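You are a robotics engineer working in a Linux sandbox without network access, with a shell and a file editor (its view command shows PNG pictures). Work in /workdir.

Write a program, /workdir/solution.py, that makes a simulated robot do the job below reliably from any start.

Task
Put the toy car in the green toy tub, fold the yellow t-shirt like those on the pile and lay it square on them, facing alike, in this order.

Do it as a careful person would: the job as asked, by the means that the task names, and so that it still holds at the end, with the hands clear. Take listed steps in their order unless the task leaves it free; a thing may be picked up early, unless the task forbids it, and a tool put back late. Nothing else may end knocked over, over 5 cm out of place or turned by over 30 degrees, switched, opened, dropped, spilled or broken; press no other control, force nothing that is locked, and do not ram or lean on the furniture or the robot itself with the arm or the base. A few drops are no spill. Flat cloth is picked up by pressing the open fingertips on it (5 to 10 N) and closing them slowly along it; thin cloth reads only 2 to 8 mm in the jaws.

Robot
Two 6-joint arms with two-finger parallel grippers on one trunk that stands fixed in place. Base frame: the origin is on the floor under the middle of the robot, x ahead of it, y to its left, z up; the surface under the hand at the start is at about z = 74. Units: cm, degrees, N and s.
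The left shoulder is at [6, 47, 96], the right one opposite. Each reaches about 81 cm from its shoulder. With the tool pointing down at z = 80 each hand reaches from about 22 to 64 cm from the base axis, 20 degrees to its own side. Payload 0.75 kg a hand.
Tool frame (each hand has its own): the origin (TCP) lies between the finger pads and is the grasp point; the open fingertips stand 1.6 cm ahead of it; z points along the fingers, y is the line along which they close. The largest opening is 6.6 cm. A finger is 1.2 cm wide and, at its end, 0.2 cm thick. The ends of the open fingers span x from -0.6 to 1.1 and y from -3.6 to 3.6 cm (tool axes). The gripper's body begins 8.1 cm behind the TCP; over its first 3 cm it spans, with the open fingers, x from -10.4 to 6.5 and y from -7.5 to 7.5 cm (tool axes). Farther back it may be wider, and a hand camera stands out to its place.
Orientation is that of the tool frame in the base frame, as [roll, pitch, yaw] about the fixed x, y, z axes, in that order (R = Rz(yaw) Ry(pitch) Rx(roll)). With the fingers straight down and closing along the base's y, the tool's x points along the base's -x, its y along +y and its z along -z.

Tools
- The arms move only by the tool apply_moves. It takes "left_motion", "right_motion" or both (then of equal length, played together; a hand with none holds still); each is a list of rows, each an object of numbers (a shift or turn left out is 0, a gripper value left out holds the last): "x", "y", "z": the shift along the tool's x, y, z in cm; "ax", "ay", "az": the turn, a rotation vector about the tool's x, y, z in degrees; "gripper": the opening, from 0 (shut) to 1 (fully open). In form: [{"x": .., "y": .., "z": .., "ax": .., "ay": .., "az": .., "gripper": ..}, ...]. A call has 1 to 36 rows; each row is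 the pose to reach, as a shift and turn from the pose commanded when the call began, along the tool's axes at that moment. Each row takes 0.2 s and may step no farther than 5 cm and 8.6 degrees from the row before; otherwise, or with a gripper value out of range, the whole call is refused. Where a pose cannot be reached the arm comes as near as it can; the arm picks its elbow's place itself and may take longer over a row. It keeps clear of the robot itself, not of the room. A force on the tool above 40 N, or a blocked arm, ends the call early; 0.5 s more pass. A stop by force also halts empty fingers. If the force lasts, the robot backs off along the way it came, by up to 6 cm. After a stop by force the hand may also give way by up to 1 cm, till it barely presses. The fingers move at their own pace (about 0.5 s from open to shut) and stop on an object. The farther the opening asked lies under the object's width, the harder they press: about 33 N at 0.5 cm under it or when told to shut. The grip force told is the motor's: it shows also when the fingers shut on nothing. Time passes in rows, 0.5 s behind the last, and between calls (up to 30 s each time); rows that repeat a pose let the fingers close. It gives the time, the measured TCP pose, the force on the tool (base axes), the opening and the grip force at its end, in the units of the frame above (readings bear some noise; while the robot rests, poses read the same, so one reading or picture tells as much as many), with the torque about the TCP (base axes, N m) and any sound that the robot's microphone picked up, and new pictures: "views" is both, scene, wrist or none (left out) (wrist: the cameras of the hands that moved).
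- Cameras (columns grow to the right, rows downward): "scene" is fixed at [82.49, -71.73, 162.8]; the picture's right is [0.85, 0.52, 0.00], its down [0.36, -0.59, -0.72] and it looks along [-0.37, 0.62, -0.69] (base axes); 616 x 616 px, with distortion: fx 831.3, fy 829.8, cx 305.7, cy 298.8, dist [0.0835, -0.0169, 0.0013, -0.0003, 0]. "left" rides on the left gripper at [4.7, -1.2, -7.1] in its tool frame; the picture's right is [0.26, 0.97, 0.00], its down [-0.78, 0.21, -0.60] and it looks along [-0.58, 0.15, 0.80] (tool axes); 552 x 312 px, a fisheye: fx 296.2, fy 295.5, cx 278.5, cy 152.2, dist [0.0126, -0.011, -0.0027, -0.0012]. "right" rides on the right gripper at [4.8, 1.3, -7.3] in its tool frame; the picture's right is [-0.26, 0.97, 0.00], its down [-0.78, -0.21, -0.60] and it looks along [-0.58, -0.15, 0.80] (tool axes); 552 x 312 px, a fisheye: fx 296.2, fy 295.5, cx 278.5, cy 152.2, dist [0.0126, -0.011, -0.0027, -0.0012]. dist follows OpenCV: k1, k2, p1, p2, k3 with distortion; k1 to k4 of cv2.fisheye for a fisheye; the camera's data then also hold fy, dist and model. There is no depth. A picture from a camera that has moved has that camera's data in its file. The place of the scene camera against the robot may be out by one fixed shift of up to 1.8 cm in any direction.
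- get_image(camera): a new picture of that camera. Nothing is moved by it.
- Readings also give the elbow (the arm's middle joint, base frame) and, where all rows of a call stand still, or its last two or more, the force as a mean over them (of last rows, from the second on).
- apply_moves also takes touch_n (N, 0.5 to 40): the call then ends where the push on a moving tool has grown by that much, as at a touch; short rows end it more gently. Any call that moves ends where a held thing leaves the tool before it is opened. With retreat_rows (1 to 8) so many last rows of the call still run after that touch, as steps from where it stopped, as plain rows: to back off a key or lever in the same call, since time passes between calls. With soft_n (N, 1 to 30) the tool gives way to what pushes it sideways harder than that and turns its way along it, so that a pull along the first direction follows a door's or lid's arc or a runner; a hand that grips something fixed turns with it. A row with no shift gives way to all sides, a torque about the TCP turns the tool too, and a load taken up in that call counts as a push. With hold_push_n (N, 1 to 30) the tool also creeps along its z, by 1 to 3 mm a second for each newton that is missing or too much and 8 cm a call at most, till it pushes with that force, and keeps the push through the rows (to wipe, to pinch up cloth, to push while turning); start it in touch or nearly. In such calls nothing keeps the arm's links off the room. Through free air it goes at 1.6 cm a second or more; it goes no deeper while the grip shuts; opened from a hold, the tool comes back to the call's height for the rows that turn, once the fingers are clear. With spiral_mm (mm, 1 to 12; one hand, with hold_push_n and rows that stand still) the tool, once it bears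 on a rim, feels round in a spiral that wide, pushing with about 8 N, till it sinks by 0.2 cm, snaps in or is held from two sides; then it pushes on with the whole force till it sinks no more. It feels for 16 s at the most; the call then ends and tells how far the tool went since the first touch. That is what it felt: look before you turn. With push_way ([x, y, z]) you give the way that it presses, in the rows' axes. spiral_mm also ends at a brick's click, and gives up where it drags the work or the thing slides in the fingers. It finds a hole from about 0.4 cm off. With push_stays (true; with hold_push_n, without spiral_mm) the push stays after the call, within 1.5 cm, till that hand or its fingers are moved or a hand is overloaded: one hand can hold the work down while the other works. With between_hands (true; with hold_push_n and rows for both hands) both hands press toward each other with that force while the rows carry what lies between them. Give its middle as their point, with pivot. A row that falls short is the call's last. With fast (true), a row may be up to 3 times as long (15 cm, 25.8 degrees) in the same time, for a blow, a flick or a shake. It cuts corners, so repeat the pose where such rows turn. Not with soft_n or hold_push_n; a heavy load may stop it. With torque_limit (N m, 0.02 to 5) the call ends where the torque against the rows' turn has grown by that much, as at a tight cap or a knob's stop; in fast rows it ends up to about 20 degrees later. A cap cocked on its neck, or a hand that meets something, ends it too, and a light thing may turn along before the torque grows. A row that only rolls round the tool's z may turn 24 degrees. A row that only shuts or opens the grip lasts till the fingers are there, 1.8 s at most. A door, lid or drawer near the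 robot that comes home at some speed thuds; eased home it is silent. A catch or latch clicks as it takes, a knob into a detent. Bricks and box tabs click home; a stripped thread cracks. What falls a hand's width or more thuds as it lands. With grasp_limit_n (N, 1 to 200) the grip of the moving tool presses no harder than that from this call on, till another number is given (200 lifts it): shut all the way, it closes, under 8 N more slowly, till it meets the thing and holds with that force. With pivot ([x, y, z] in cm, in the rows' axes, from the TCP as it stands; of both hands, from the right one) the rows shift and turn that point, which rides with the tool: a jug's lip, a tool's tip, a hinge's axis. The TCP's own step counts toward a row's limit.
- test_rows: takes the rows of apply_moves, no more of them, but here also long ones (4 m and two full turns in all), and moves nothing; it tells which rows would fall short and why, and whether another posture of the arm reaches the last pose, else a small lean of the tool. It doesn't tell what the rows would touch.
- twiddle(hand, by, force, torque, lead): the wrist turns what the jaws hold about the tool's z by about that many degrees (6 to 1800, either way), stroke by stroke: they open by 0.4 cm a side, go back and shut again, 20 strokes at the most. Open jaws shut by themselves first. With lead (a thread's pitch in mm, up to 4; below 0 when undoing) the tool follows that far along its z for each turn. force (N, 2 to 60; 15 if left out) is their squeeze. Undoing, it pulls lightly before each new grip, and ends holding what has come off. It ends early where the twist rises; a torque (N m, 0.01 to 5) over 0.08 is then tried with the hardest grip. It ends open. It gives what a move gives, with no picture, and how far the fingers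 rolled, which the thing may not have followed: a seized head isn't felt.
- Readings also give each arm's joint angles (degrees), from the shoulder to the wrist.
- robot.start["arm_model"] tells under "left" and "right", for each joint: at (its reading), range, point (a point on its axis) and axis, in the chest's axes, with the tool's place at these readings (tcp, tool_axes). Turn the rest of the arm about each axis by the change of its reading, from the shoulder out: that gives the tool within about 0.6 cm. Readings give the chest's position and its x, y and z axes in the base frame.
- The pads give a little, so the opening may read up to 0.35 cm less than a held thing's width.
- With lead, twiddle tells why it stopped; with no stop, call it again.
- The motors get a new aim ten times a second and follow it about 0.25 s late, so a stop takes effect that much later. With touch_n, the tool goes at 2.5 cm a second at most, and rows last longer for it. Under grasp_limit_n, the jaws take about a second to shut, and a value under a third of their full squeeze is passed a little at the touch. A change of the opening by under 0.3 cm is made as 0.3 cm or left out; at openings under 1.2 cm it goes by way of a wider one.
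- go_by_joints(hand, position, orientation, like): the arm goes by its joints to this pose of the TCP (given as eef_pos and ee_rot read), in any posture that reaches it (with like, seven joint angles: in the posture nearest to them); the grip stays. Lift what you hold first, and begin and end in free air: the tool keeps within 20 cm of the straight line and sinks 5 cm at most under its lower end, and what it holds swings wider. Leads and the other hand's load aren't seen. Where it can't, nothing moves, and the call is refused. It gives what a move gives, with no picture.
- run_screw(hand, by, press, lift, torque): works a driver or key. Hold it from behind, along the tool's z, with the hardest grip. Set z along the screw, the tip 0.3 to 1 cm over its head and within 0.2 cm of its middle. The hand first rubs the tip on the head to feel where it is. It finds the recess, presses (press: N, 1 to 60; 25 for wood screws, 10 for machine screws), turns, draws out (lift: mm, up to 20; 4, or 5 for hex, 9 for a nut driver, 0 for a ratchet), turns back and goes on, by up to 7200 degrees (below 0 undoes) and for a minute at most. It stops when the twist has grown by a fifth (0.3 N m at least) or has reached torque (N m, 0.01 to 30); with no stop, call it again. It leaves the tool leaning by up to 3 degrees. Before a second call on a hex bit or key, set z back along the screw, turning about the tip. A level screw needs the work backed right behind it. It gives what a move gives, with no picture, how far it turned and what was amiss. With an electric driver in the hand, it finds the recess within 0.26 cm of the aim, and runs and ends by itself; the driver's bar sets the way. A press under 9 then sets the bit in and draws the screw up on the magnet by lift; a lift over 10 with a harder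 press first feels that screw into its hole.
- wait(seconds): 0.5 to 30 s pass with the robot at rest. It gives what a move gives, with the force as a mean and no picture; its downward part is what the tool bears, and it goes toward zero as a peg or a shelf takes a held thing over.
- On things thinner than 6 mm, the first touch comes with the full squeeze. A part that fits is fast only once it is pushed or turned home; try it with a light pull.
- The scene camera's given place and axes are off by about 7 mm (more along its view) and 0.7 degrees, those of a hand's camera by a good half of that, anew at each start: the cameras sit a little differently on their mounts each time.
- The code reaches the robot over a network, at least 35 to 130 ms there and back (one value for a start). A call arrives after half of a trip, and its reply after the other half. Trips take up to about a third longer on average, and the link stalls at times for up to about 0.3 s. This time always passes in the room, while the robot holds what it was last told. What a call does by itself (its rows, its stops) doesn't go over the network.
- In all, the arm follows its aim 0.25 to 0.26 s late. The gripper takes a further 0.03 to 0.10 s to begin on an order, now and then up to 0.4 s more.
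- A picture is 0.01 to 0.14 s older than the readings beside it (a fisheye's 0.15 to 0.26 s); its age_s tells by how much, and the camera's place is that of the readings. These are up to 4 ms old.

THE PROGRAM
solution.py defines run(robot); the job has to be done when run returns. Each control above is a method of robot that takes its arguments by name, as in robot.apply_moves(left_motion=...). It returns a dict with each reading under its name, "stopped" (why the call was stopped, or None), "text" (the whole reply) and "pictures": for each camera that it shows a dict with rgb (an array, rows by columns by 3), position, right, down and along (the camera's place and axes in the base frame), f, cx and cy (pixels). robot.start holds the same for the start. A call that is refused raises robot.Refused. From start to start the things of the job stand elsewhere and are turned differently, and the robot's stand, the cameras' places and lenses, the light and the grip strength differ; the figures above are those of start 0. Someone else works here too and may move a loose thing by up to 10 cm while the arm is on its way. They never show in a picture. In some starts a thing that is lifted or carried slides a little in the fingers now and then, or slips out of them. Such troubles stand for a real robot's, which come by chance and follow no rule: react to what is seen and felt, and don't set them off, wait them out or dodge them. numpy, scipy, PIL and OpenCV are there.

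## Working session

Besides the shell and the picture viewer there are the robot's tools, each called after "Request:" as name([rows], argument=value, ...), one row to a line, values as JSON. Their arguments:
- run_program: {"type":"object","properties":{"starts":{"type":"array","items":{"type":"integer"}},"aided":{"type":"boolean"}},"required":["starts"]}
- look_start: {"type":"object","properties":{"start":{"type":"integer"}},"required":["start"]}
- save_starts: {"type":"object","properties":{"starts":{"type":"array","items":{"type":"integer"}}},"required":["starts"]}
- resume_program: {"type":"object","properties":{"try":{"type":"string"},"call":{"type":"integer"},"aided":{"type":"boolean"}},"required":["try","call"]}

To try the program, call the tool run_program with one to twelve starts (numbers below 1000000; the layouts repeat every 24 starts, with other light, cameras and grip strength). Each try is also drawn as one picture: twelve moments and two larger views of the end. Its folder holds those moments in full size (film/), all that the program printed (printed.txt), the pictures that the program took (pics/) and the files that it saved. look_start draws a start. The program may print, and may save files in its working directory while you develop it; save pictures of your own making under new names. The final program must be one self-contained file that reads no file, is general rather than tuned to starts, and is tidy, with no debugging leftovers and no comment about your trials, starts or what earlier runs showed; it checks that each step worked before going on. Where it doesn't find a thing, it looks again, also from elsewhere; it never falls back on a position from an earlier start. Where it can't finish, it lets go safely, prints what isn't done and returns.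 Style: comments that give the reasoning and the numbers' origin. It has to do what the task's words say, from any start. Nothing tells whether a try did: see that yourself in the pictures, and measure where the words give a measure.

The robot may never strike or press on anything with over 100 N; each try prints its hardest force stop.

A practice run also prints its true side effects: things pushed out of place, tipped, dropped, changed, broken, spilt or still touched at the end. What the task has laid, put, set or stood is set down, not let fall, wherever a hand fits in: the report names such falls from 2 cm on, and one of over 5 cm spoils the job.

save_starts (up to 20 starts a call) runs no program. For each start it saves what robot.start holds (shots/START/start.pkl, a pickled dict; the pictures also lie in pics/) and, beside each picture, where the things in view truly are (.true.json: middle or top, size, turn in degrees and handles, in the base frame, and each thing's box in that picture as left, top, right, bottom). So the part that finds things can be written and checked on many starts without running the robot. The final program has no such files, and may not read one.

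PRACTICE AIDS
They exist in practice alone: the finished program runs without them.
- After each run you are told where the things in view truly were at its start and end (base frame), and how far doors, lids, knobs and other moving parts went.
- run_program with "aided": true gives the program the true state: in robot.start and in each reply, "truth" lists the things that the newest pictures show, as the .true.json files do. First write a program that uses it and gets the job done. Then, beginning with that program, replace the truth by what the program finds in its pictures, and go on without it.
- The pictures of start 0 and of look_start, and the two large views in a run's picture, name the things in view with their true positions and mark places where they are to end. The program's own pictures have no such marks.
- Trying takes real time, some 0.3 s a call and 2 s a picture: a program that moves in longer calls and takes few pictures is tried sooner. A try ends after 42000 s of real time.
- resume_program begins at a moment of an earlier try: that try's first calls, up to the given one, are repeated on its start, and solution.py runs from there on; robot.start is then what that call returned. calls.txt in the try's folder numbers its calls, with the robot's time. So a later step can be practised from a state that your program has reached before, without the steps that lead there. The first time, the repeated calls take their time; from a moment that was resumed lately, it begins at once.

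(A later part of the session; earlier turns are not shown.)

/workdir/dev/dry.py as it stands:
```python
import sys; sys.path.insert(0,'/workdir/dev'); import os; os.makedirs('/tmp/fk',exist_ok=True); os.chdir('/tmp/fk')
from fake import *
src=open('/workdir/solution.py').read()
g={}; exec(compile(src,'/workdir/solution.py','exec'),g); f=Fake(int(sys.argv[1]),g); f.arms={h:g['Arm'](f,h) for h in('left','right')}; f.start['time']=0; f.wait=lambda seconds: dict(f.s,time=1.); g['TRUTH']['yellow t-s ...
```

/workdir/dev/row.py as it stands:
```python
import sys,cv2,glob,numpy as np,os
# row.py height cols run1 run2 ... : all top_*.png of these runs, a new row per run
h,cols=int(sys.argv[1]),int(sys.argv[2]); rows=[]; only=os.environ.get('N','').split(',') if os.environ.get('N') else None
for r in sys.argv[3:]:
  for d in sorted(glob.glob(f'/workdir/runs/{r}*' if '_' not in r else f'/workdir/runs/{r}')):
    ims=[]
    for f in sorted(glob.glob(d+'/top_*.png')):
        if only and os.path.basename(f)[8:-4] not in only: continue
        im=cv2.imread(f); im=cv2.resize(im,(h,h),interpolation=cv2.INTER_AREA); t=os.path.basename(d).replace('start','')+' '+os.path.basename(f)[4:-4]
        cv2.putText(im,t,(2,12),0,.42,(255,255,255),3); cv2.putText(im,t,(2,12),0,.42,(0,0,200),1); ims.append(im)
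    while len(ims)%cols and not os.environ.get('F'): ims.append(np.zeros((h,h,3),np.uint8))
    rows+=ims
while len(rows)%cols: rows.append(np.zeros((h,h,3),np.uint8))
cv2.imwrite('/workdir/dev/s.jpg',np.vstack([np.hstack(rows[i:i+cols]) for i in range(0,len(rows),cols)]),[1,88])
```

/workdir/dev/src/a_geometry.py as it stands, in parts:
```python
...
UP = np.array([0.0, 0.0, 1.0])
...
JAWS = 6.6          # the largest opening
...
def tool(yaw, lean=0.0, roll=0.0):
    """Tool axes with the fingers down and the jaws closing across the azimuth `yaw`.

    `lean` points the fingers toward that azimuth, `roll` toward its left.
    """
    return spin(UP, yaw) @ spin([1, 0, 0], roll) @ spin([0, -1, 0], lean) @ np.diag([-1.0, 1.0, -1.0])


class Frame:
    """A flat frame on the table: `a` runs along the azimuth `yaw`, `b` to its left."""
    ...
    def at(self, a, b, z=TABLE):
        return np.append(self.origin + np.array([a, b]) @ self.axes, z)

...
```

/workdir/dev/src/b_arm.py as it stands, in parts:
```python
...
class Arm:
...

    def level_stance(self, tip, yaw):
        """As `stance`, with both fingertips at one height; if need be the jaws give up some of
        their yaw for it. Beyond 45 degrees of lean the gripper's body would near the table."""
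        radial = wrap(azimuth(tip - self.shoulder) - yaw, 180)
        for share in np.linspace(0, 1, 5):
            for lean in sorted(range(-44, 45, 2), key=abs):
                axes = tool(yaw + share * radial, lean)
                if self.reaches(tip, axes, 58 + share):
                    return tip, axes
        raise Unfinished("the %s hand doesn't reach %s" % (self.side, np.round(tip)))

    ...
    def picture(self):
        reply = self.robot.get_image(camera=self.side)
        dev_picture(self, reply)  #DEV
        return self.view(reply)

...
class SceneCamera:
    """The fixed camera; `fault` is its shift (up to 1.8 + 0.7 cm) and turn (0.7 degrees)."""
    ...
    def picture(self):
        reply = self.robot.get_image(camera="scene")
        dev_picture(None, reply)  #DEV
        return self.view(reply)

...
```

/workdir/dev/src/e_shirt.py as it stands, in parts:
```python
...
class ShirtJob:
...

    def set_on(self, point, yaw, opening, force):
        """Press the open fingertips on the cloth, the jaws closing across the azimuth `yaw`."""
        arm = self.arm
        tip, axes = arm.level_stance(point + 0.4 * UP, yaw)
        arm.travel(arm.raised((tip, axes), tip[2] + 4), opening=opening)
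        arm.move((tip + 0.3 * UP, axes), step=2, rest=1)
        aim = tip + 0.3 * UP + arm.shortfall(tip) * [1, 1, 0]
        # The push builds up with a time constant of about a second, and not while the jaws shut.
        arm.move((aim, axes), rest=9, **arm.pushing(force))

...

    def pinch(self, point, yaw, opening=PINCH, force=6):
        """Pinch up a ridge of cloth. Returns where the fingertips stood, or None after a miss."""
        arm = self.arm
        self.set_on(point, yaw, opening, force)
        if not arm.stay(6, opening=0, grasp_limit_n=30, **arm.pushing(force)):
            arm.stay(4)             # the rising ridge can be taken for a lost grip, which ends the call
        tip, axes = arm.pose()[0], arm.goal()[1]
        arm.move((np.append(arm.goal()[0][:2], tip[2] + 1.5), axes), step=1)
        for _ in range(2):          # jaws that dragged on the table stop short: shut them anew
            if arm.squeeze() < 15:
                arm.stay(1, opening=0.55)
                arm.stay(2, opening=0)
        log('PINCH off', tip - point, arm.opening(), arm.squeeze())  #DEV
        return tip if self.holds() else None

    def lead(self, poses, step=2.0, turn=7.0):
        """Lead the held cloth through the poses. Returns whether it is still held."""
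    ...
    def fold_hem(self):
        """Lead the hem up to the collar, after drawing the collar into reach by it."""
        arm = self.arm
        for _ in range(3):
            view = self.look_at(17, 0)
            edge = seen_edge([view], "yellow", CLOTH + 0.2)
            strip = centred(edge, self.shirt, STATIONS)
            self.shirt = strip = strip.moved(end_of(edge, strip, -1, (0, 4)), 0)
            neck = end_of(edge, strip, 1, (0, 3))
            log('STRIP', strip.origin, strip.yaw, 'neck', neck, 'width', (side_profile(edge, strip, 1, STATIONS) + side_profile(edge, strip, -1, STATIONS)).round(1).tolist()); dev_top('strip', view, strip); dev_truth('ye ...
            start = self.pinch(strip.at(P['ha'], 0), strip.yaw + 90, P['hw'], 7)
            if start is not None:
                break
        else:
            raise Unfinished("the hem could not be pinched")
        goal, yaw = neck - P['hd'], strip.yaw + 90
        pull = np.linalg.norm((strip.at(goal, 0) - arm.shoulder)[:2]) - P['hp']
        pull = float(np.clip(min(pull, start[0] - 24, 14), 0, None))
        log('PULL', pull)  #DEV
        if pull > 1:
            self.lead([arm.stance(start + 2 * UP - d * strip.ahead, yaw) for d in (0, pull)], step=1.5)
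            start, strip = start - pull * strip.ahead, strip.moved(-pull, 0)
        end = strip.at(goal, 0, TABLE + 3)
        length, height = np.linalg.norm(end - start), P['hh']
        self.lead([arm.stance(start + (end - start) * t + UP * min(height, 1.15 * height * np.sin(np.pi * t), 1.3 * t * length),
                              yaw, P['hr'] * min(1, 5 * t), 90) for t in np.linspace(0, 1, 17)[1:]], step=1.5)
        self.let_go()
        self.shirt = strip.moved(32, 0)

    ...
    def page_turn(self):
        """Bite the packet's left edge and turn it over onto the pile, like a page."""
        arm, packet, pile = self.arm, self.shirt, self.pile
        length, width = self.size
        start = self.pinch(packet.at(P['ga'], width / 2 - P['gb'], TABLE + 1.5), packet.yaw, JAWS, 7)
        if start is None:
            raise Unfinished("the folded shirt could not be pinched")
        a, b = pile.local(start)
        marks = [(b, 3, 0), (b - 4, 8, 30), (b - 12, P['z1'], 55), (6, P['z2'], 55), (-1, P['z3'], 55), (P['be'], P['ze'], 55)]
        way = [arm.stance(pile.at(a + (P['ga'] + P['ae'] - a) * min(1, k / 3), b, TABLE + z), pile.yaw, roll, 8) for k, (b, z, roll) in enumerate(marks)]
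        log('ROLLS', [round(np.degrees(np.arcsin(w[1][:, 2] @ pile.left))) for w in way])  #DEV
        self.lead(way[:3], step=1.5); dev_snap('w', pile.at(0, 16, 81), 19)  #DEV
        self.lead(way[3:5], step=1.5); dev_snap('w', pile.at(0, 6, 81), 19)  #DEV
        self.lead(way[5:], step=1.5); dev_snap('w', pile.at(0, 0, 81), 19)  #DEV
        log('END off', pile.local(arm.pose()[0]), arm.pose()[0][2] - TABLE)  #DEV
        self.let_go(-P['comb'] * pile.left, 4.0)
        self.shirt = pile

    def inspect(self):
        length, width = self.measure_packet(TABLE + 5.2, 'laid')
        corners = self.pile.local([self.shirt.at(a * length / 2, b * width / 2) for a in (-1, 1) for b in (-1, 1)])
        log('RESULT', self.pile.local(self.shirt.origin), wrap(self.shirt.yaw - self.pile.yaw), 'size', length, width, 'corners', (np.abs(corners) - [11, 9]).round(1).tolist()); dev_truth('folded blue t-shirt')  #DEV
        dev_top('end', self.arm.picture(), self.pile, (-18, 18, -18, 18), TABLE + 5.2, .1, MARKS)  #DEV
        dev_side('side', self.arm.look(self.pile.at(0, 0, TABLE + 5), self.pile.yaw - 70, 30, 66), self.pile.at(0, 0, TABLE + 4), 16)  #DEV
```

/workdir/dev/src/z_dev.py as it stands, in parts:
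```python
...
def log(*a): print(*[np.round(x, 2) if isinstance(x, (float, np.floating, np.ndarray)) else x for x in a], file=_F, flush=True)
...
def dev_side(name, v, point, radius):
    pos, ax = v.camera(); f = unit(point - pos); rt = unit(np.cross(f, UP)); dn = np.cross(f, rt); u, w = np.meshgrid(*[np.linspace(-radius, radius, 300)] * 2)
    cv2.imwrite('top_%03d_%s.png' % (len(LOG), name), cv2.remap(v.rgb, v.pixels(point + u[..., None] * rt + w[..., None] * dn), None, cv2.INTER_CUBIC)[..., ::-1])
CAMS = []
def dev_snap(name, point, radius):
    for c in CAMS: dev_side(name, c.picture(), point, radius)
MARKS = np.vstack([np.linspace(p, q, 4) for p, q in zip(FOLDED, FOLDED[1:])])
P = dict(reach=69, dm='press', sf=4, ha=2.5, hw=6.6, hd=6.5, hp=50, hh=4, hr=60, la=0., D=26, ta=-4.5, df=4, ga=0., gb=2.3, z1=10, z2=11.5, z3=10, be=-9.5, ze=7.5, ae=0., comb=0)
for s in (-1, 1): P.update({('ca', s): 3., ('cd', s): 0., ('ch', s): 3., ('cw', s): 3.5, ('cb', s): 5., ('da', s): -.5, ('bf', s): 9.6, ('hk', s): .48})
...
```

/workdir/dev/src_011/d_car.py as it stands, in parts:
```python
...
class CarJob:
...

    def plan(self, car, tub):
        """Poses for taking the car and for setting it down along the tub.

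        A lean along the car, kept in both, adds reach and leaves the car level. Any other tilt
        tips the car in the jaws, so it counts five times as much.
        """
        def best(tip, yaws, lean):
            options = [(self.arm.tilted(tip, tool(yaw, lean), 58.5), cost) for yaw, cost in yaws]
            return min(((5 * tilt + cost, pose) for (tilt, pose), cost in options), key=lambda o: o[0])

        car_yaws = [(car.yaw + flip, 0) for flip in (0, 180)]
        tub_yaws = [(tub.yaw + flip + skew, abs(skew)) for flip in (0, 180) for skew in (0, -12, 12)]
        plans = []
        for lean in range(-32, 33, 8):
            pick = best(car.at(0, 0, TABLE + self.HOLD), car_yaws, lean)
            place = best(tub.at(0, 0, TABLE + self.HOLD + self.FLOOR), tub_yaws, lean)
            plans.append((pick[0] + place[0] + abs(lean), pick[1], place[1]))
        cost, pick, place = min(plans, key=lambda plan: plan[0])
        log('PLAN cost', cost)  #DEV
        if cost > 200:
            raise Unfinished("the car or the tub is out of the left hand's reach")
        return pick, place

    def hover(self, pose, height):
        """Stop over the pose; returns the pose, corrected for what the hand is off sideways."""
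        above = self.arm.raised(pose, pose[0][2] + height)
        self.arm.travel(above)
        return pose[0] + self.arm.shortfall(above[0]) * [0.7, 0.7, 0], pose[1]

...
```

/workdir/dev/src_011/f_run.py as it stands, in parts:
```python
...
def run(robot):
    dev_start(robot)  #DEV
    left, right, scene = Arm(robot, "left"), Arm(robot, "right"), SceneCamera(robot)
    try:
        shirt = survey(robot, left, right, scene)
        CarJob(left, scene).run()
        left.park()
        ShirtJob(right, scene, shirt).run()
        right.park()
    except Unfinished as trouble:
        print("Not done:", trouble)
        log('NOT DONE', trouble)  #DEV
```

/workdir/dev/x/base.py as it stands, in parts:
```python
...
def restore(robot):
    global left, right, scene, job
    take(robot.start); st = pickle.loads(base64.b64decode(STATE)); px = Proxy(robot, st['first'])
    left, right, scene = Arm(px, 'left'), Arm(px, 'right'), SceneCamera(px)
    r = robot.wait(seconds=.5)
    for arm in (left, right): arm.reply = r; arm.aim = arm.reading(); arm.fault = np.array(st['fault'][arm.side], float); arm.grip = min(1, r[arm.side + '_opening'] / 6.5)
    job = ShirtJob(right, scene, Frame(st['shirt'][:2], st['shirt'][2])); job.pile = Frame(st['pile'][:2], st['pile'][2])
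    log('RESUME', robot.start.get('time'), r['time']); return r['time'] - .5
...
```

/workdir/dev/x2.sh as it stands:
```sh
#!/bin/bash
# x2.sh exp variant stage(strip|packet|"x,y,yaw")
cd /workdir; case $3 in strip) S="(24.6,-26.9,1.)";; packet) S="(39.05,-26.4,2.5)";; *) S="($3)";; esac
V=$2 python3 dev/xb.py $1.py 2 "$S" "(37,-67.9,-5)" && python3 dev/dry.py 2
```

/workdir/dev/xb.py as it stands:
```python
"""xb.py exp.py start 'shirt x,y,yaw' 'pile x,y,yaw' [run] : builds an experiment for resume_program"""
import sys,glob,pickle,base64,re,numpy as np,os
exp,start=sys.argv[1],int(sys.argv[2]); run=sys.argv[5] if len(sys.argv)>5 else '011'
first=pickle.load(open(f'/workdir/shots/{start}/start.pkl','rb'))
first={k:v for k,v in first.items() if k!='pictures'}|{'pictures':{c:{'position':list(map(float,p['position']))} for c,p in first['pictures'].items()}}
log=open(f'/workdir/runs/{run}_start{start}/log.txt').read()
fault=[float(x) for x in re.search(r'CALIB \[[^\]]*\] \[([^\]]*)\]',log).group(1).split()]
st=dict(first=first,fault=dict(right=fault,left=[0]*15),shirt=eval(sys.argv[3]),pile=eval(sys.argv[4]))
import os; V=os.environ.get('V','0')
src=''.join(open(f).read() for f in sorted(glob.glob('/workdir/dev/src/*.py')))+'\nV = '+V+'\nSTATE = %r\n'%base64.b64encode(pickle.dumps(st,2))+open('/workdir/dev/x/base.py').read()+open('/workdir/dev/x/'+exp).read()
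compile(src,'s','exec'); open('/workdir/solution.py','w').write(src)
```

```bash
cd /workdir && dev/x2.sh p1 "dict(D=26)" 45.8,-26.3,1 2>&1 | tail -5
```

```text
  !! reach right 20 [8, 9, 10] [ 36. -39. 109.] [ 51.   7. 119.  19.]
  !! reach right 34 [8, 9, 10] [ 36. -39. 109.] [ 51.   7. 119.  19.]
  !! reach right 49 [8, 9, 10] [ 36. -39. 109.] [ 51.   7. 119.  19.]
  !! reach right 73 [2, 3] [ 37. -81.  85.] [ 59.  34. 119. -53.]
dry 81
```

Request:
resume_program(try="015_start2", call=104, aided=true)

```text
start 2: the program ran to its end; ended at 256 s after 33 calls; force stops 0; side effects: none; picture: runs/024_start2/film.png
truly, at the start (base frame, cm): toy car middle [34.1, 5.4, 76.2], turned 75.0 degrees; toy tub top [47.3, 14.6, 74.4], turned -100.0 degrees; yellow t-shirt middle [49.2, -24.7, 74.2], its own corners (two of the hem, then the upper outer ends) [[28.9, -44.7, 74.2], [23.8, -11.8, 74.2], [56.7, 2.0, 74.3], [64.5, -47.9, 74.3]], the middle of its top edge [69.2, -21.6, 74.2], 100% lying open; green toy tub middle [47.3, 14.6, 76.2], turned -100.0 degrees
truly, at the end (base frame, cm): toy car middle [47.4, 14.5, 76.6], turned 80.0 degrees; toy tub top [47.3, 14.6, 74.4], turned -100.0 degrees; yellow t-shirt middle [38.7, -61.7, 78.6], its own corners (two of the hem, then the upper outer ends) [[47.9, -65.4, 80.1], [40.0, -73.8, 78.3], [40.6, -55.7, 74.9], [43.1, -55.4, 76.4]], the middle of its top edge [47.6, -49.2, 75.3], 25% lying open; folded blue t-shirt middle [37.0, -68.3, 77.1], turned -96.0 degrees; folded red t-shirt middle [38.0, -68.1, 75.0], turned -99.0 degrees; green toy tub middle [47.3, 14.6, 76.2], turned -100.0 degrees
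```

```bash
cd /workdir; cut -c1-260 runs/024_start2/log.txt; python3 dev/row.py 300 5 024
```

```text
RESUME 199.0 200.2
VARIANT {'D': 26}
3 look<locate r 203.7 [ 31.6 -58.6 110.2] err [-0.5  0.1 -0.1] F [-6.9, 4.1, -7.5] op 6.59 0.1  
PILE [ 36.35 -68.03] -5.64 1.0 [-0.18 -0.69]
  TRUTH folded blue t-shirt {'centre': [37.0, -67.7, 77.1], 'yaw': -96.0, 'tilt': 0}
5 look<measure_packet r 207.1 [ 42.3 -22.4 105.5] err [-0.4 -0.   0.9] F [-11.1, -8.1, -6.3] op 6.59 0.0  
PACKET [ 55.53 -26.73] 1.0 size 21.96 19.49
  TRUTH yellow t-shirt {'centre': [54.5, -26.0, 75.4], 'corners': [[45.5, -16.8, 74.4], [46.1, -35.6, 74.8], [65.3, -35.0, 74.8], [65.0, -17.1, 75.1]], 'top_z': 79.1, 'own_corners': [[59.6, -26.4, 77.9], [59.4, -25.5, 78.0], [58.6, -28.4, 75.1], [58.8, -23.9, 
  TRUTH local neck [10.38  0.55] own [[4.1, 0.3], [3.9, 1.2], [3.0, -1.7], [3.3, 2.8]]
LINE [15.03 16.98] 6.64
7 set_on<slide r 210.1 [ 51.1 -26.9  79.6] err [0.3 0.6 1. ] F [2.0, 0.9, 3.1] op 6.59 0.1  
8 set_on<slide r 211.3 [ 51.1 -26.9  75.9] err [0.4 0.6 0.9] F [-1.0, 0.6, 3.1] op 6.59 0.2  
9 set_on<slide r 213.9 [ 50.7 -27.5  75.9] err [ 0.5  0.7 -1.1] F [-3.0, -0.1, 8.4] op 6.59 0.1  
10 slide<line_up r 218.8 [ 34.1 -42.3  74.1] err [1.5 1.  0.7] F [8.6, 4.5, 8.8] op 6.59 0.0  
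short [-0.98 -0.29 -0.74]
11 slide<line_up r 220.0 [ 33.1 -42.6  74. ] err [1.5 0.9 0.8] F [6.6, 3.2, 8.4] op 6.59 0.0  
12 slide<line_up r 221.6 [ 34.6 -41.7  81.1] err [-0.3  0.1 -0.3] F [-1.9, 0.3, -5.7] op 6.59 0.0  
13 look<measure_packet r 224.5 [ 34.4 -37.4 108.5] err [-0.2 -0.3  0.2] F [-9.9, -2.1, -6.9] op 6.59 0.1  
PACKET [ 38.69 -42.32] -5.64 size 22.4 19.44
  TRUTH yellow t-shirt {'centre': [37.5, -41.6, 75.3], 'corners': [[28.3, -50.2, 74.6], [47.5, -51.5, 74.9], [49.1, -33.9, 75.2], [29.7, -31.4, 74.5]], 'top_z': 79.1, 'own_corners': [[42.6, -42.4, 77.8], [42.5, -41.6, 78.0], [41.4, -44.3, 75.2], [42.1, -39.9, 
  TRUTH local neck [10.3   0.63] own [[3.9, 0.3], [3.7, 1.1], [2.9, -1.7], [3.2, 2.7]]
LINE [-0.2  -0.18] -0.0
15 set_on<pinch r 227.5 [ 39.5 -35.   80. ] err [0.6 0.5 0.6] F [1.5, 0.1, 4.3] op 6.59 0.1  
16 set_on<pinch r 228.7 [ 39.4 -35.   76.3] err [0.7 0.5 0.6] F [1.4, 0.0, 2.4] op 6.59 0.1  
17 set_on<pinch r 231.4 [ 38.8 -35.5  76.3] err [ 0.8  0.6 -1.3] F [-1.7, -1.2, 12.0] op 6.59 0.2  
18 pinch<page_turn r 234.2 [ 38.8 -35.5  74.2] err [0.8 0.6 0.6] F [-1.7, -0.9, 10.8] op 0.76 26.9  
19 pinch<page_turn r 235.4 [ 38.8 -35.5  76.3] err [ 0.3  0.5 -0.2] F [7.5, 1.5, -5.7] op 0.73 27.1  
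PINCH off [ 0.16  0.18 -0.8 ] 0.73 27.1
ROLLS [0, 30, 55, 55, 55, 55]
20 lead<page_turn r 238.5 [ 39.1 -46.   84.7] err [-0.1  0.7  0.2] F [-7.0, 3.8, 1.7] op 0.68 24.5  
22 lead<page_turn r 242.6 [ 37.1 -68.2  84.7] err [ 0.3  1.  -0.6] F [-5.2, 9.3, 2.3] op 0.68 24.5  
24 lead<page_turn r 244.7 [ 36.3 -76.7  82.2] err [ 0.5  1.2 -1. ] F [-7.6, 13.2, 3.2] op 0.68 24.4  
END off [ 0.4  -8.21] 6.47
26 let_go<page_turn r 247.1 [ 36.3 -76.7  82.2] err [ 0.6  1.2 -1. ] F [2.2, -5.9, -0.7] op 3.97 0.1  
27 let_go<page_turn r 248.8 [ 36.  -79.9  88.4] err [ 0.2  0.6 -2.1] F [9.2, -14.9, -3.4] op 3.97 0.0  
28 look<measure_packet r 251.4 [ 27.6 -62.2 111.4] err [-0.4 -0.2 -1. ] F [0.1, -0.9, -4.7] op 6.59 0.1  
PACKET [ 40.8  -65.79] 14.36 size 19.42 24.23
  TRUTH yellow t-shirt {'centre': [38.7, -61.7, 78.6], 'corners': [[29.5, -57.2, 77.3], [35.5, -78.2, 81.0], [47.9, -65.4, 80.1], [48.2, -49.5, 76.0]], 'top_z': 82.6, 'own_corners': [[47.9, -65.4, 80.1], [40.0, -73.8, 78.3], [40.6, -55.7, 74.9], [43.1, -55.4, 
  TRUTH local neck [10.71 14.39] own [[7.0, -1.4], [-2.8, -7.6], [2.3, 9.8], [4.8, 9.5]]
RESULT [4.2  2.67] 20.0 size 19.42 24.23 corners [[-10.2, 3.0], [-1.9, 1.7], [6.5, -3.6], [-1.8, 8.4]]
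  TRUTH folded blue t-shirt {'centre': [37.0, -68.3, 77.1], 'yaw': -96.0, 'tilt': 0}
31 look<inspect r 255.6 [ 34.5 -50.4  87.3] err [0.2 0.4 0.7] F [1.1, -0.3, 4.2] op 6.59 0.0  
```

View /workdir/dev/s.jpg

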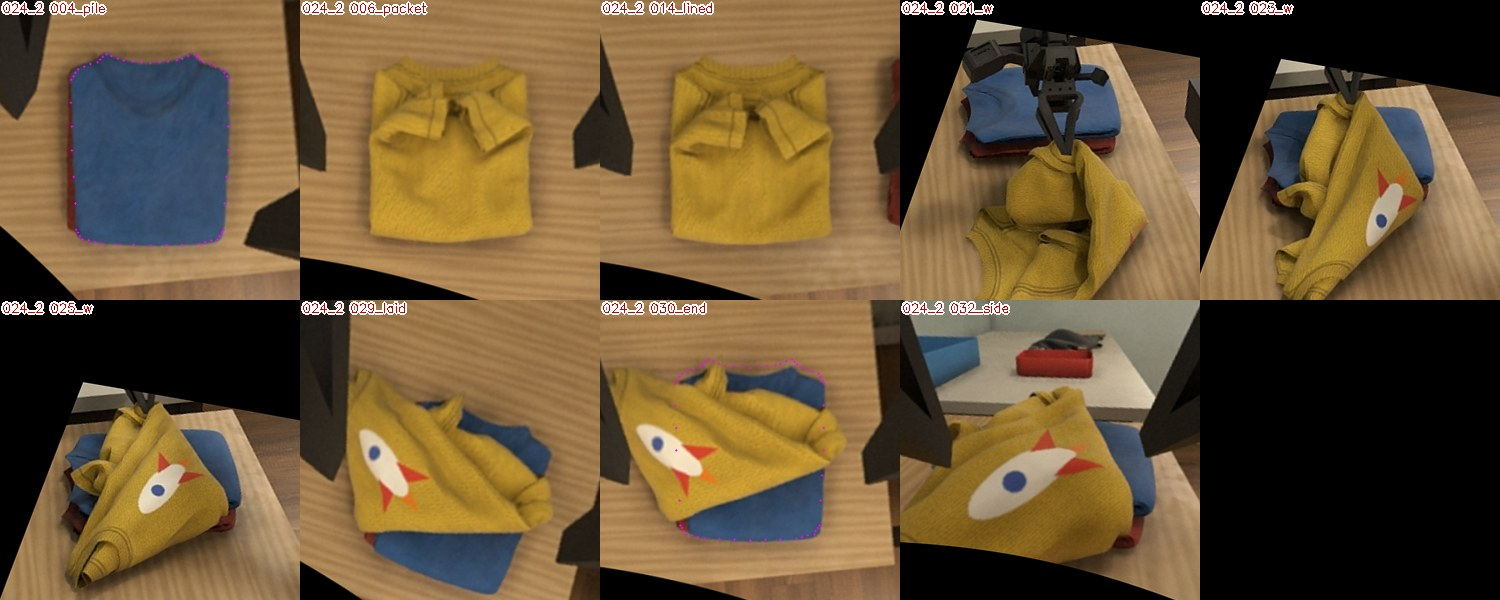

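```bash
cd /workdir && sed -n '100,135p' runs/024_start2/calls.txt | cut -c1-150; python3 - <<'E'
p='/workdir/dev/src/e_shirt.py'; s=open(p).read()
s=s.replace('''    def set_on(self, point, yaw, opening, force):
        """Press the open fingertips on the cloth, the jaws closing across the azimuth `yaw`."""
        arm = self.arm
        tip, axes = arm.level_stance(point + 0.4 * UP, yaw)
''','''    def set_on(self, point, yaw, opening, force, roll=0.0):
        """Press the open fingertips on the cloth, the jaws closing across the azimuth `yaw`."""
        arm = self.arm
        tip, axes = arm.level_stance(point + 0.4 * UP, yaw, roll)
''')
s=s.replace("def pinch(self, point, yaw, opening=PINCH, force=6):","def pinch(self, point, yaw, opening=PINCH, force=6, roll=0.0):").replace("self.set_on(point, yaw, opening, force)\n        if not","self.set_on(point, yaw, opening, force, roll)\n        if not")
s=s.replace("TABLE + 1.5), packet.yaw, JAWS, 7)","TABLE + 1.5), packet.yaw, JAWS, P['gf'], -P['gt'])")
s=s.replace("        self.lead(way[:3], step=1.5); dev_snap","        self.lead(way[:2], step=1.5); dev_side('own', arm.picture(), packet.at(5, 5, 76), 14); dev_snap('w', pile.at(0, 28, 78), 15)  #DEV\n        self.lead(way[2:3], step=1.5); dev_snap")
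open(p,'w').write(s)
p='/workdir/dev/src/b_arm.py'; s=open(p).read()
s=s.replace("def level_stance(self, tip, yaw):","def level_stance(self, tip, yaw, roll=0.0):").replace("axes = tool(yaw + share * radial, lean)","axes = tool(yaw + share * radial, lean, roll)")
open(p,'w').write(s)
p='/workdir/dev/src/z_dev.py'; s=open(p).read()
s=s.replace("P = dict(","P = dict(gt=12, gf=7, ")
open(p,'w').write(s)
E
cat > dev/x/p2.py <<'E'

def run(robot):
    restore(robot); log('VARIANT', V); P.update(V); CAMS.append(scene); job.pile = Frame([36.35, -68.03], -5.64); job.size = 22.4, 19.44
    job.page_turn(); job.inspect()
E
dev/x2.sh p2 "dict(gt=12)" 38.69,-42.32,-5.64 2>&1 | tail -1
```

```text
100 193.4 s apply_moves
101 195.0 s apply_moves
102 198.7 s apply_moves
103 198.8 s get_image
104 199.0 s get_image
105 200.2 s wait
106 200.3 s get_image
107 200.4 s get_image
108 203.7 s apply_moves
109 203.8 s get_image
110 207.1 s apply_moves
111 207.2 s get_image
112 210.1 s apply_moves
113 211.3 s apply_moves
114 213.9 s apply_moves
115 218.8 s apply_moves
116 220.0 s apply_moves
117 221.6 s apply_moves
118 224.5 s apply_moves
119 224.6 s get_image
120 227.5 s apply_moves
121 228.7 s apply_moves
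122 231.4 s apply_moves
123 234.2 s apply_moves
124 235.4 s apply_moves
125 238.5 s apply_moves
126 238.7 s get_image
127 242.6 s apply_moves
128 242.8 s get_image
129 244.7 s apply_moves
130 244.8 s get_image
131 247.1 s apply_moves
132 248.8 s apply_moves
133 251.4 s apply_moves
134 251.6 s get_image
135 251.7 s get_image
dry 27
```

Request:
resume_program(try="024_start2", call=119, aided=true)

```text
start 2: the program ran to its end; ended at 258 s after 22 calls; force stops 0; side effects: none; picture: runs/025_start2/film.png
truly, at the start (base frame, cm): toy car middle [34.1, 5.4, 76.2], turned 75.0 degrees; toy tub top [47.3, 14.6, 74.4], turned -100.0 degrees; yellow t-shirt middle [49.2, -24.7, 74.2], its own corners (two of the hem, then the upper outer ends) [[28.9, -44.7, 74.2], [23.8, -11.8, 74.2], [56.7, 2.0, 74.3], [64.5, -47.9, 74.3]], the middle of its top edge [69.2, -21.6, 74.2], 100% lying open; green toy tub middle [47.3, 14.6, 76.2], turned -100.0 degrees
truly, at the end (base frame, cm): toy car middle [47.4, 14.5, 76.6], turned 80.0 degrees; toy tub top [47.3, 14.6, 74.4], turned -100.0 degrees; yellow t-shirt middle [35.7, -69.9, 79.7], its own corners (two of the hem, then the upper outer ends) [[47.3, -63.8, 78.5], [38.9, -74.4, 78.3], [39.8, -67.8, 79.3], [40.1, -71.4, 80.3]], the middle of its top edge [45.7, -70.2, 78.3], 27% lying open; folded blue t-shirt middle [37.0, -67.7, 77.1], turned -96.0 degrees; folded red t-shirt middle [38.0, -68.0, 75.0], turned -99.0 degrees; green toy tub middle [47.3, 14.6, 76.2], turned -100.0 degrees
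```

```bash
cd /workdir; dev/x2.sh p2 "dict(gt=22,gb=2.0)" 38.69,-42.32,-5.64 2>&1 | tail -1
```

```text
dry 28
```

Request:
resume_program(try="024_start2", call=119, aided=true)

```text
start 2: the program ran to its end; ended at 265 s after 24 calls; force stops 0; side effects: none; picture: runs/026_start2/film.png
truly, at the start (base frame, cm): toy car middle [34.1, 5.4, 76.2], turned 75.0 degrees; toy tub top [47.3, 14.6, 74.4], turned -100.0 degrees; yellow t-shirt middle [49.2, -24.7, 74.2], its own corners (two of the hem, then the upper outer ends) [[28.9, -44.7, 74.2], [23.8, -11.8, 74.2], [56.7, 2.0, 74.3], [64.5, -47.9, 74.3]], the middle of its top edge [69.2, -21.6, 74.2], 100% lying open; green toy tub middle [47.3, 14.6, 76.2], turned -100.0 degrees
truly, at the end (base frame, cm): toy car middle [47.4, 14.5, 76.6], turned 80.0 degrees; toy tub top [47.3, 14.6, 74.4], turned -100.0 degrees; yellow t-shirt middle [35.3, -68.3, 79.8], its own corners (two of the hem, then the upper outer ends) [[44.0, -60.3, 78.3], [38.9, -73.5, 78.5], [39.6, -66.5, 79.7], [39.5, -70.2, 80.2]], the middle of its top edge [45.8, -67.5, 78.3], 27% lying open; folded blue t-shirt middle [37.0, -67.7, 77.1], turned -96.0 degrees; folded red t-shirt middle [38.0, -68.0, 75.0], turned -99.0 degrees; green toy tub middle [47.3, 14.6, 76.2], turned -100.0 degrees
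```

```bash
cd /workdir; grep -hE "VAR|pinch|PINCH|END|RESULT|PACKET|local" runs/02[56]_start2/log.txt | cut -c1-200; python3 dev/row.py 230 8 025 026
```

```text
VARIANT {'gt': 12}
1 set_on<pinch r 228.6 [ 39.5 -35.2  80. ] err [0.5 0.3 0.4] F [1.8, 0.2, 2.9] op 6.59 0.1  
2 set_on<pinch r 229.8 [ 39.5 -35.2  76.4] err [0.5 0.3 0.4] F [1.7, 0.1, 4.2] op 6.59 0.1  
3 set_on<pinch r 232.4 [ 39.  -35.5  76.4] err [ 0.5  0.3 -1.5] F [-1.1, -1.0, 15.1] op 6.53 0.1  
4 pinch<page_turn r 235.1 [ 39.  -35.5  74. ] err [0.6 0.1 0.8] F [0.8, -0.5, 10.3] op 1.05 30.5  
5 pinch<page_turn r 236.3 [ 39.  -35.5  76.3] err [ 0.2  0.1 -0.1] F [7.4, 1.8, -4.7] op 0.97 27.8  
PINCH off [ 0.12 -0.15 -0.89] 0.97 27.8
END off [ 0.44 -8.53] 7.18
PACKET [ 35.96 -71.02] -7.14 size 20.54 20.98
  TRUTH local neck [9.56 2.02] own [[10.4, 8.6], [3.3, -3.0], [3.4, 3.7], [4.2, 0.1]]
RESULT [-0.09 -3.01] -1.5 size 20.54 20.98 corners [[-0.4, 4.2], [-0.9, -1.3], [-1.1, 4.8], [-0.6, -1.8]]
VARIANT {'gt': 22, 'gb': 2.0}
1 set_on<pinch r 228.6 [ 39.6 -35.   80.1] err [0.4 0.4 0.4] F [1.9, 0.7, 3.6] op 6.59 0.1  
2 set_on<pinch r 229.8 [ 39.6 -35.   76.5] err [0.4 0.4 0.4] F [1.3, 0.7, 3.2] op 6.59 0.0  
3 set_on<pinch r 232.4 [ 39.2 -35.4  76.5] err [ 0.3  0.6 -1. ] F [0.4, 1.1, 9.0] op 6.56 0.0  
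4 pinch<page_turn r 239.1 [ 39.2 -35.4  74.7] err [0.5 0.4 0.2] F [-0.1, 0.8, 10.5] op 0.76 8.6  
5 pinch<page_turn r 240.3 [ 39.2 -35.4  76.4] err [ 0.1  0.3 -0.3] F [7.1, 4.5, -6.4] op 0.7 7.6  
6 pinch<page_turn r 242.1 [ 39.2 -35.4  76.4] err [ 0.1  0.3 -0.3] F [0.1, 1.1, 0.1] op 0.59 25.6  
7 pinch<page_turn r 243.1 [ 39.2 -35.4  76.4] err [ 0.1  0.3 -0.3] F [0.3, 0.8, -0.4] op 0.59 25.1  
PINCH off [ 0.14  0.01 -0.91] 0.59 25.1
END off [ 0.37 -8.47] 7.11
PACKET [ 35.95 -69.45] -1.64 size 20.55 21.69
  TRUTH local neck [9.79 2.23] own [[7.8, 9.4], [3.1, -4.0], [3.6, 3.1], [3.6, -0.6]]
RESULT [-0.26 -1.45] 4.0 size 20.55 21.69 corners [[-1.2, 4.0], [0.3, -0.4], [-0.3, 2.6], [-1.8, 1.1]]
```

View /workdir/dev/s.jpg

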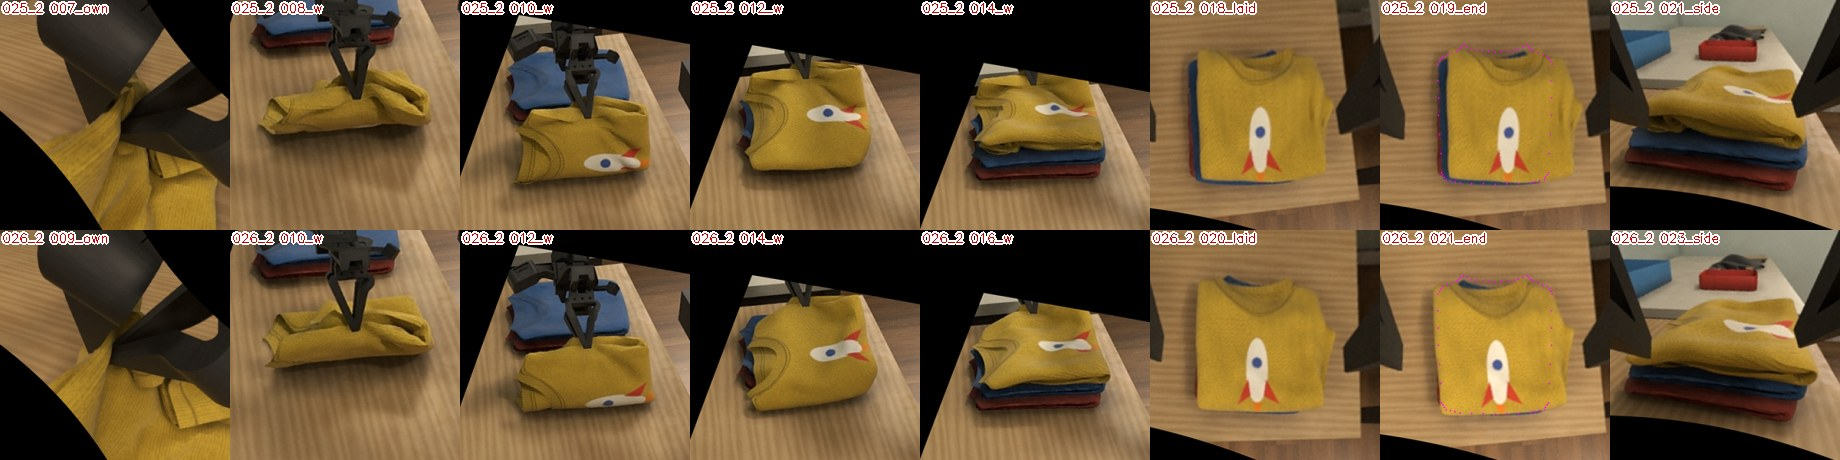

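```bash
cd /workdir
N=end,side python3 dev/row.py 450 4 025 026; grep -h "TRUTH yellow" runs/02[56]_start2/log.txt | cut -c1-220
```

```text
  TRUTH yellow t-shirt {'centre': [35.7, -69.9, 79.7], 'corners': [[26.1, -78.2, 79.6], [44.5, -79.1, 79.0], [46.8, -61.6, 80.9], [27.9, -59.5, 78.9]], 'top_z': 82.4, 'own_corners': [[47.3, -63.8, 78.5], [38.9, -74.4, 78
  TRUTH yellow t-shirt {'centre': [35.3, -68.3, 79.8], 'corners': [[26.5, -77.1, 80.0], [44.9, -76.7, 78.6], [45.9, -58.9, 79.6], [26.9, -58.5, 80.0]], 'top_z': 82.3, 'own_corners': [[44.0, -60.3, 78.3], [38.9, -73.5, 78
```

View /workdir/dev/s.jpg

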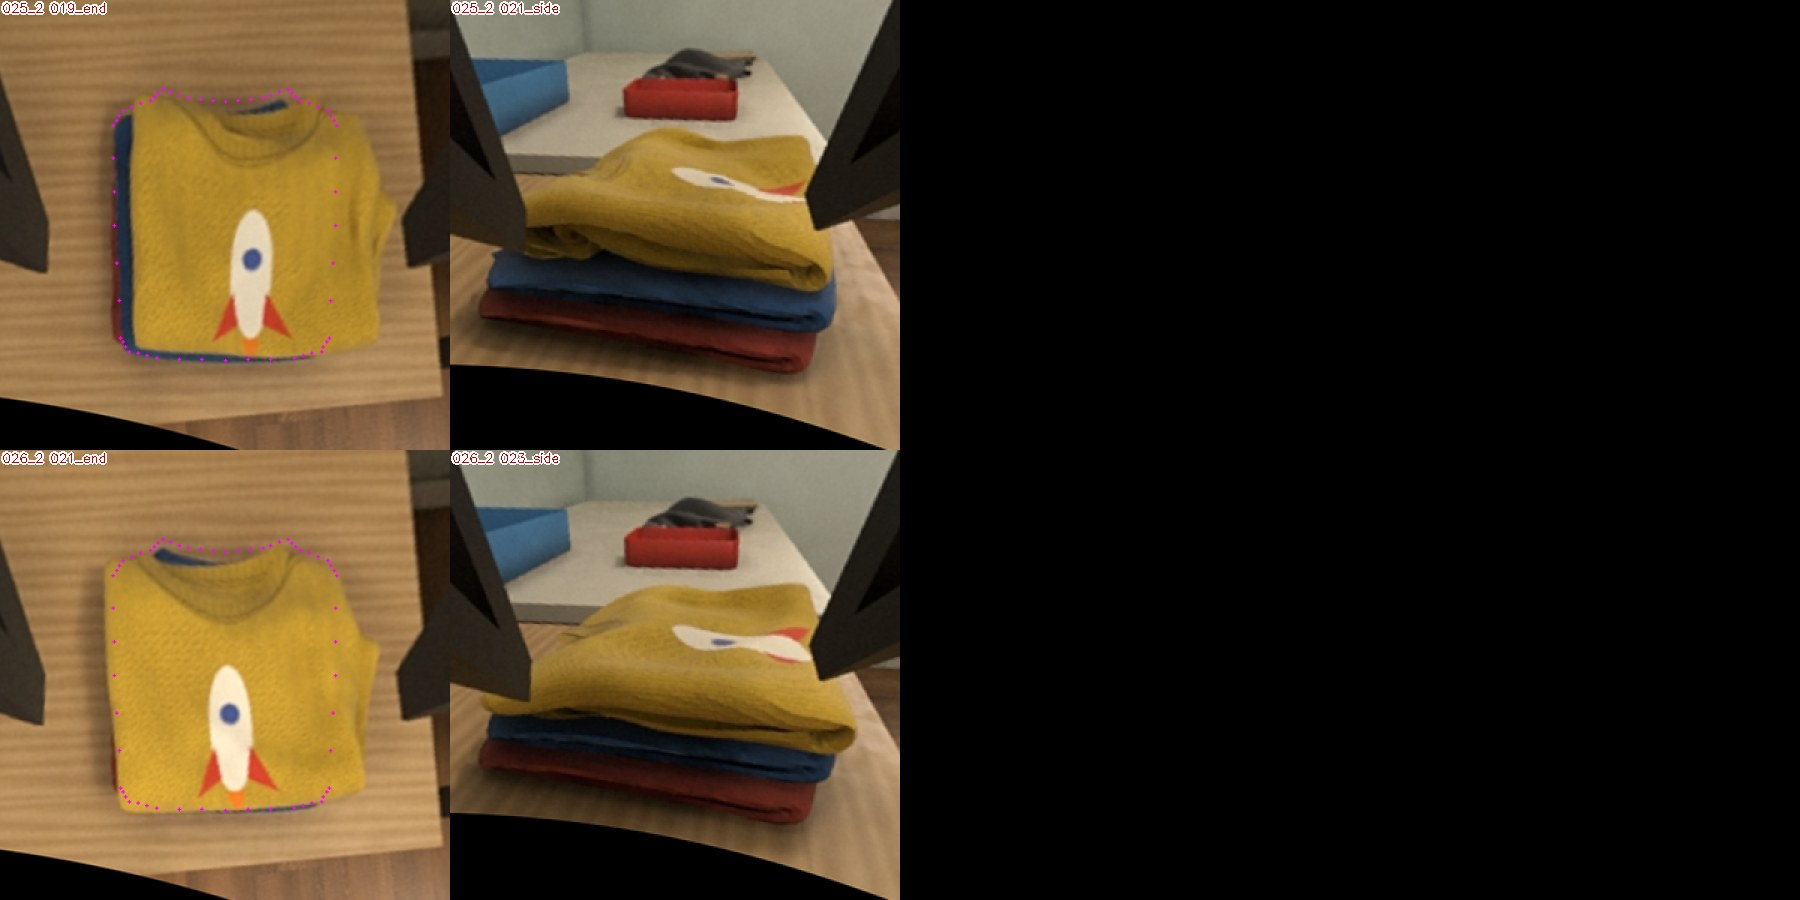

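```bash
cd /workdir && python3 - <<'E'
p='/workdir/dev/src/e_shirt.py'; s=open(p).read()
s=s.replace("start = self.pinch(strip.at(P['ha'], 0), strip.yaw + 90, P['hw'], 7)","start = self.pinch(strip.at(P['ha'], 0), strip.yaw + P['hy'], P['hw'], 7)")
s=s.replace("goal, yaw = neck - P['hd'], strip.yaw + 90","goal, yaw = neck - P['hd'], strip.yaw + P['hy']")
open(p,'w').write(s)
p='/workdir/dev/src/z_dev.py'; s=open(p).read()
s=s.replace("P = dict(","P = dict(hy=90, ").replace("be=-9.5","be=-7.5")
s=s.replace("    Q = {}\n","""    Q = dict(reach=C(67, 69, 70.5), dm=C('press', 'press', 'along'), sf=C(2.5, 4), hd=U(7, 8.5), gt=C(12, 16), D=C(24, 28), ga=C(-1., 0.))
    if C(0, 0, 1): Q.update(hy=0, hr=0, ha=2., hd=Q['hd'] - 3)
    for s in (-1, 1): Q.update({('ca', s): C(3., 3., 6.), ('cb', s): U(3, 6), ('cw', s): C(3.5, 4.5), ('da', s): U(-1, .5), ('bf', s): U(9.2, 9.8), ('hk', s): U(.42, .52)})
""")
open(p,'w').write(s)
p='/workdir/dev/src/f_run.py'; s=open(p).read()
s=s.replace("SceneCamera(robot)\n","SceneCamera(robot)\n    CAMS.append(scene)  #DEV\n")
open(p,'w').write(s)
p='/workdir/dev/src/d_car.py'; s=open(p).read()
print(s[s.index('    def plan'):s.index('    def hover')][:10])
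E
python3 dev/build.py && python3 dev/fake.py 3 14 1 4 17 2>&1 | grep -v " 11[89]\. " | tail
```

```text
    def pl
3 t 225 stage 6
14 t 240 stage 6
Not done: the right hand doesn't reach [nan nan 74.]
1 t 177 stage 6
4 t 240 stage 6
Not done: the right hand doesn't reach [nan nan 74.]
17 t 175 stage 6
```

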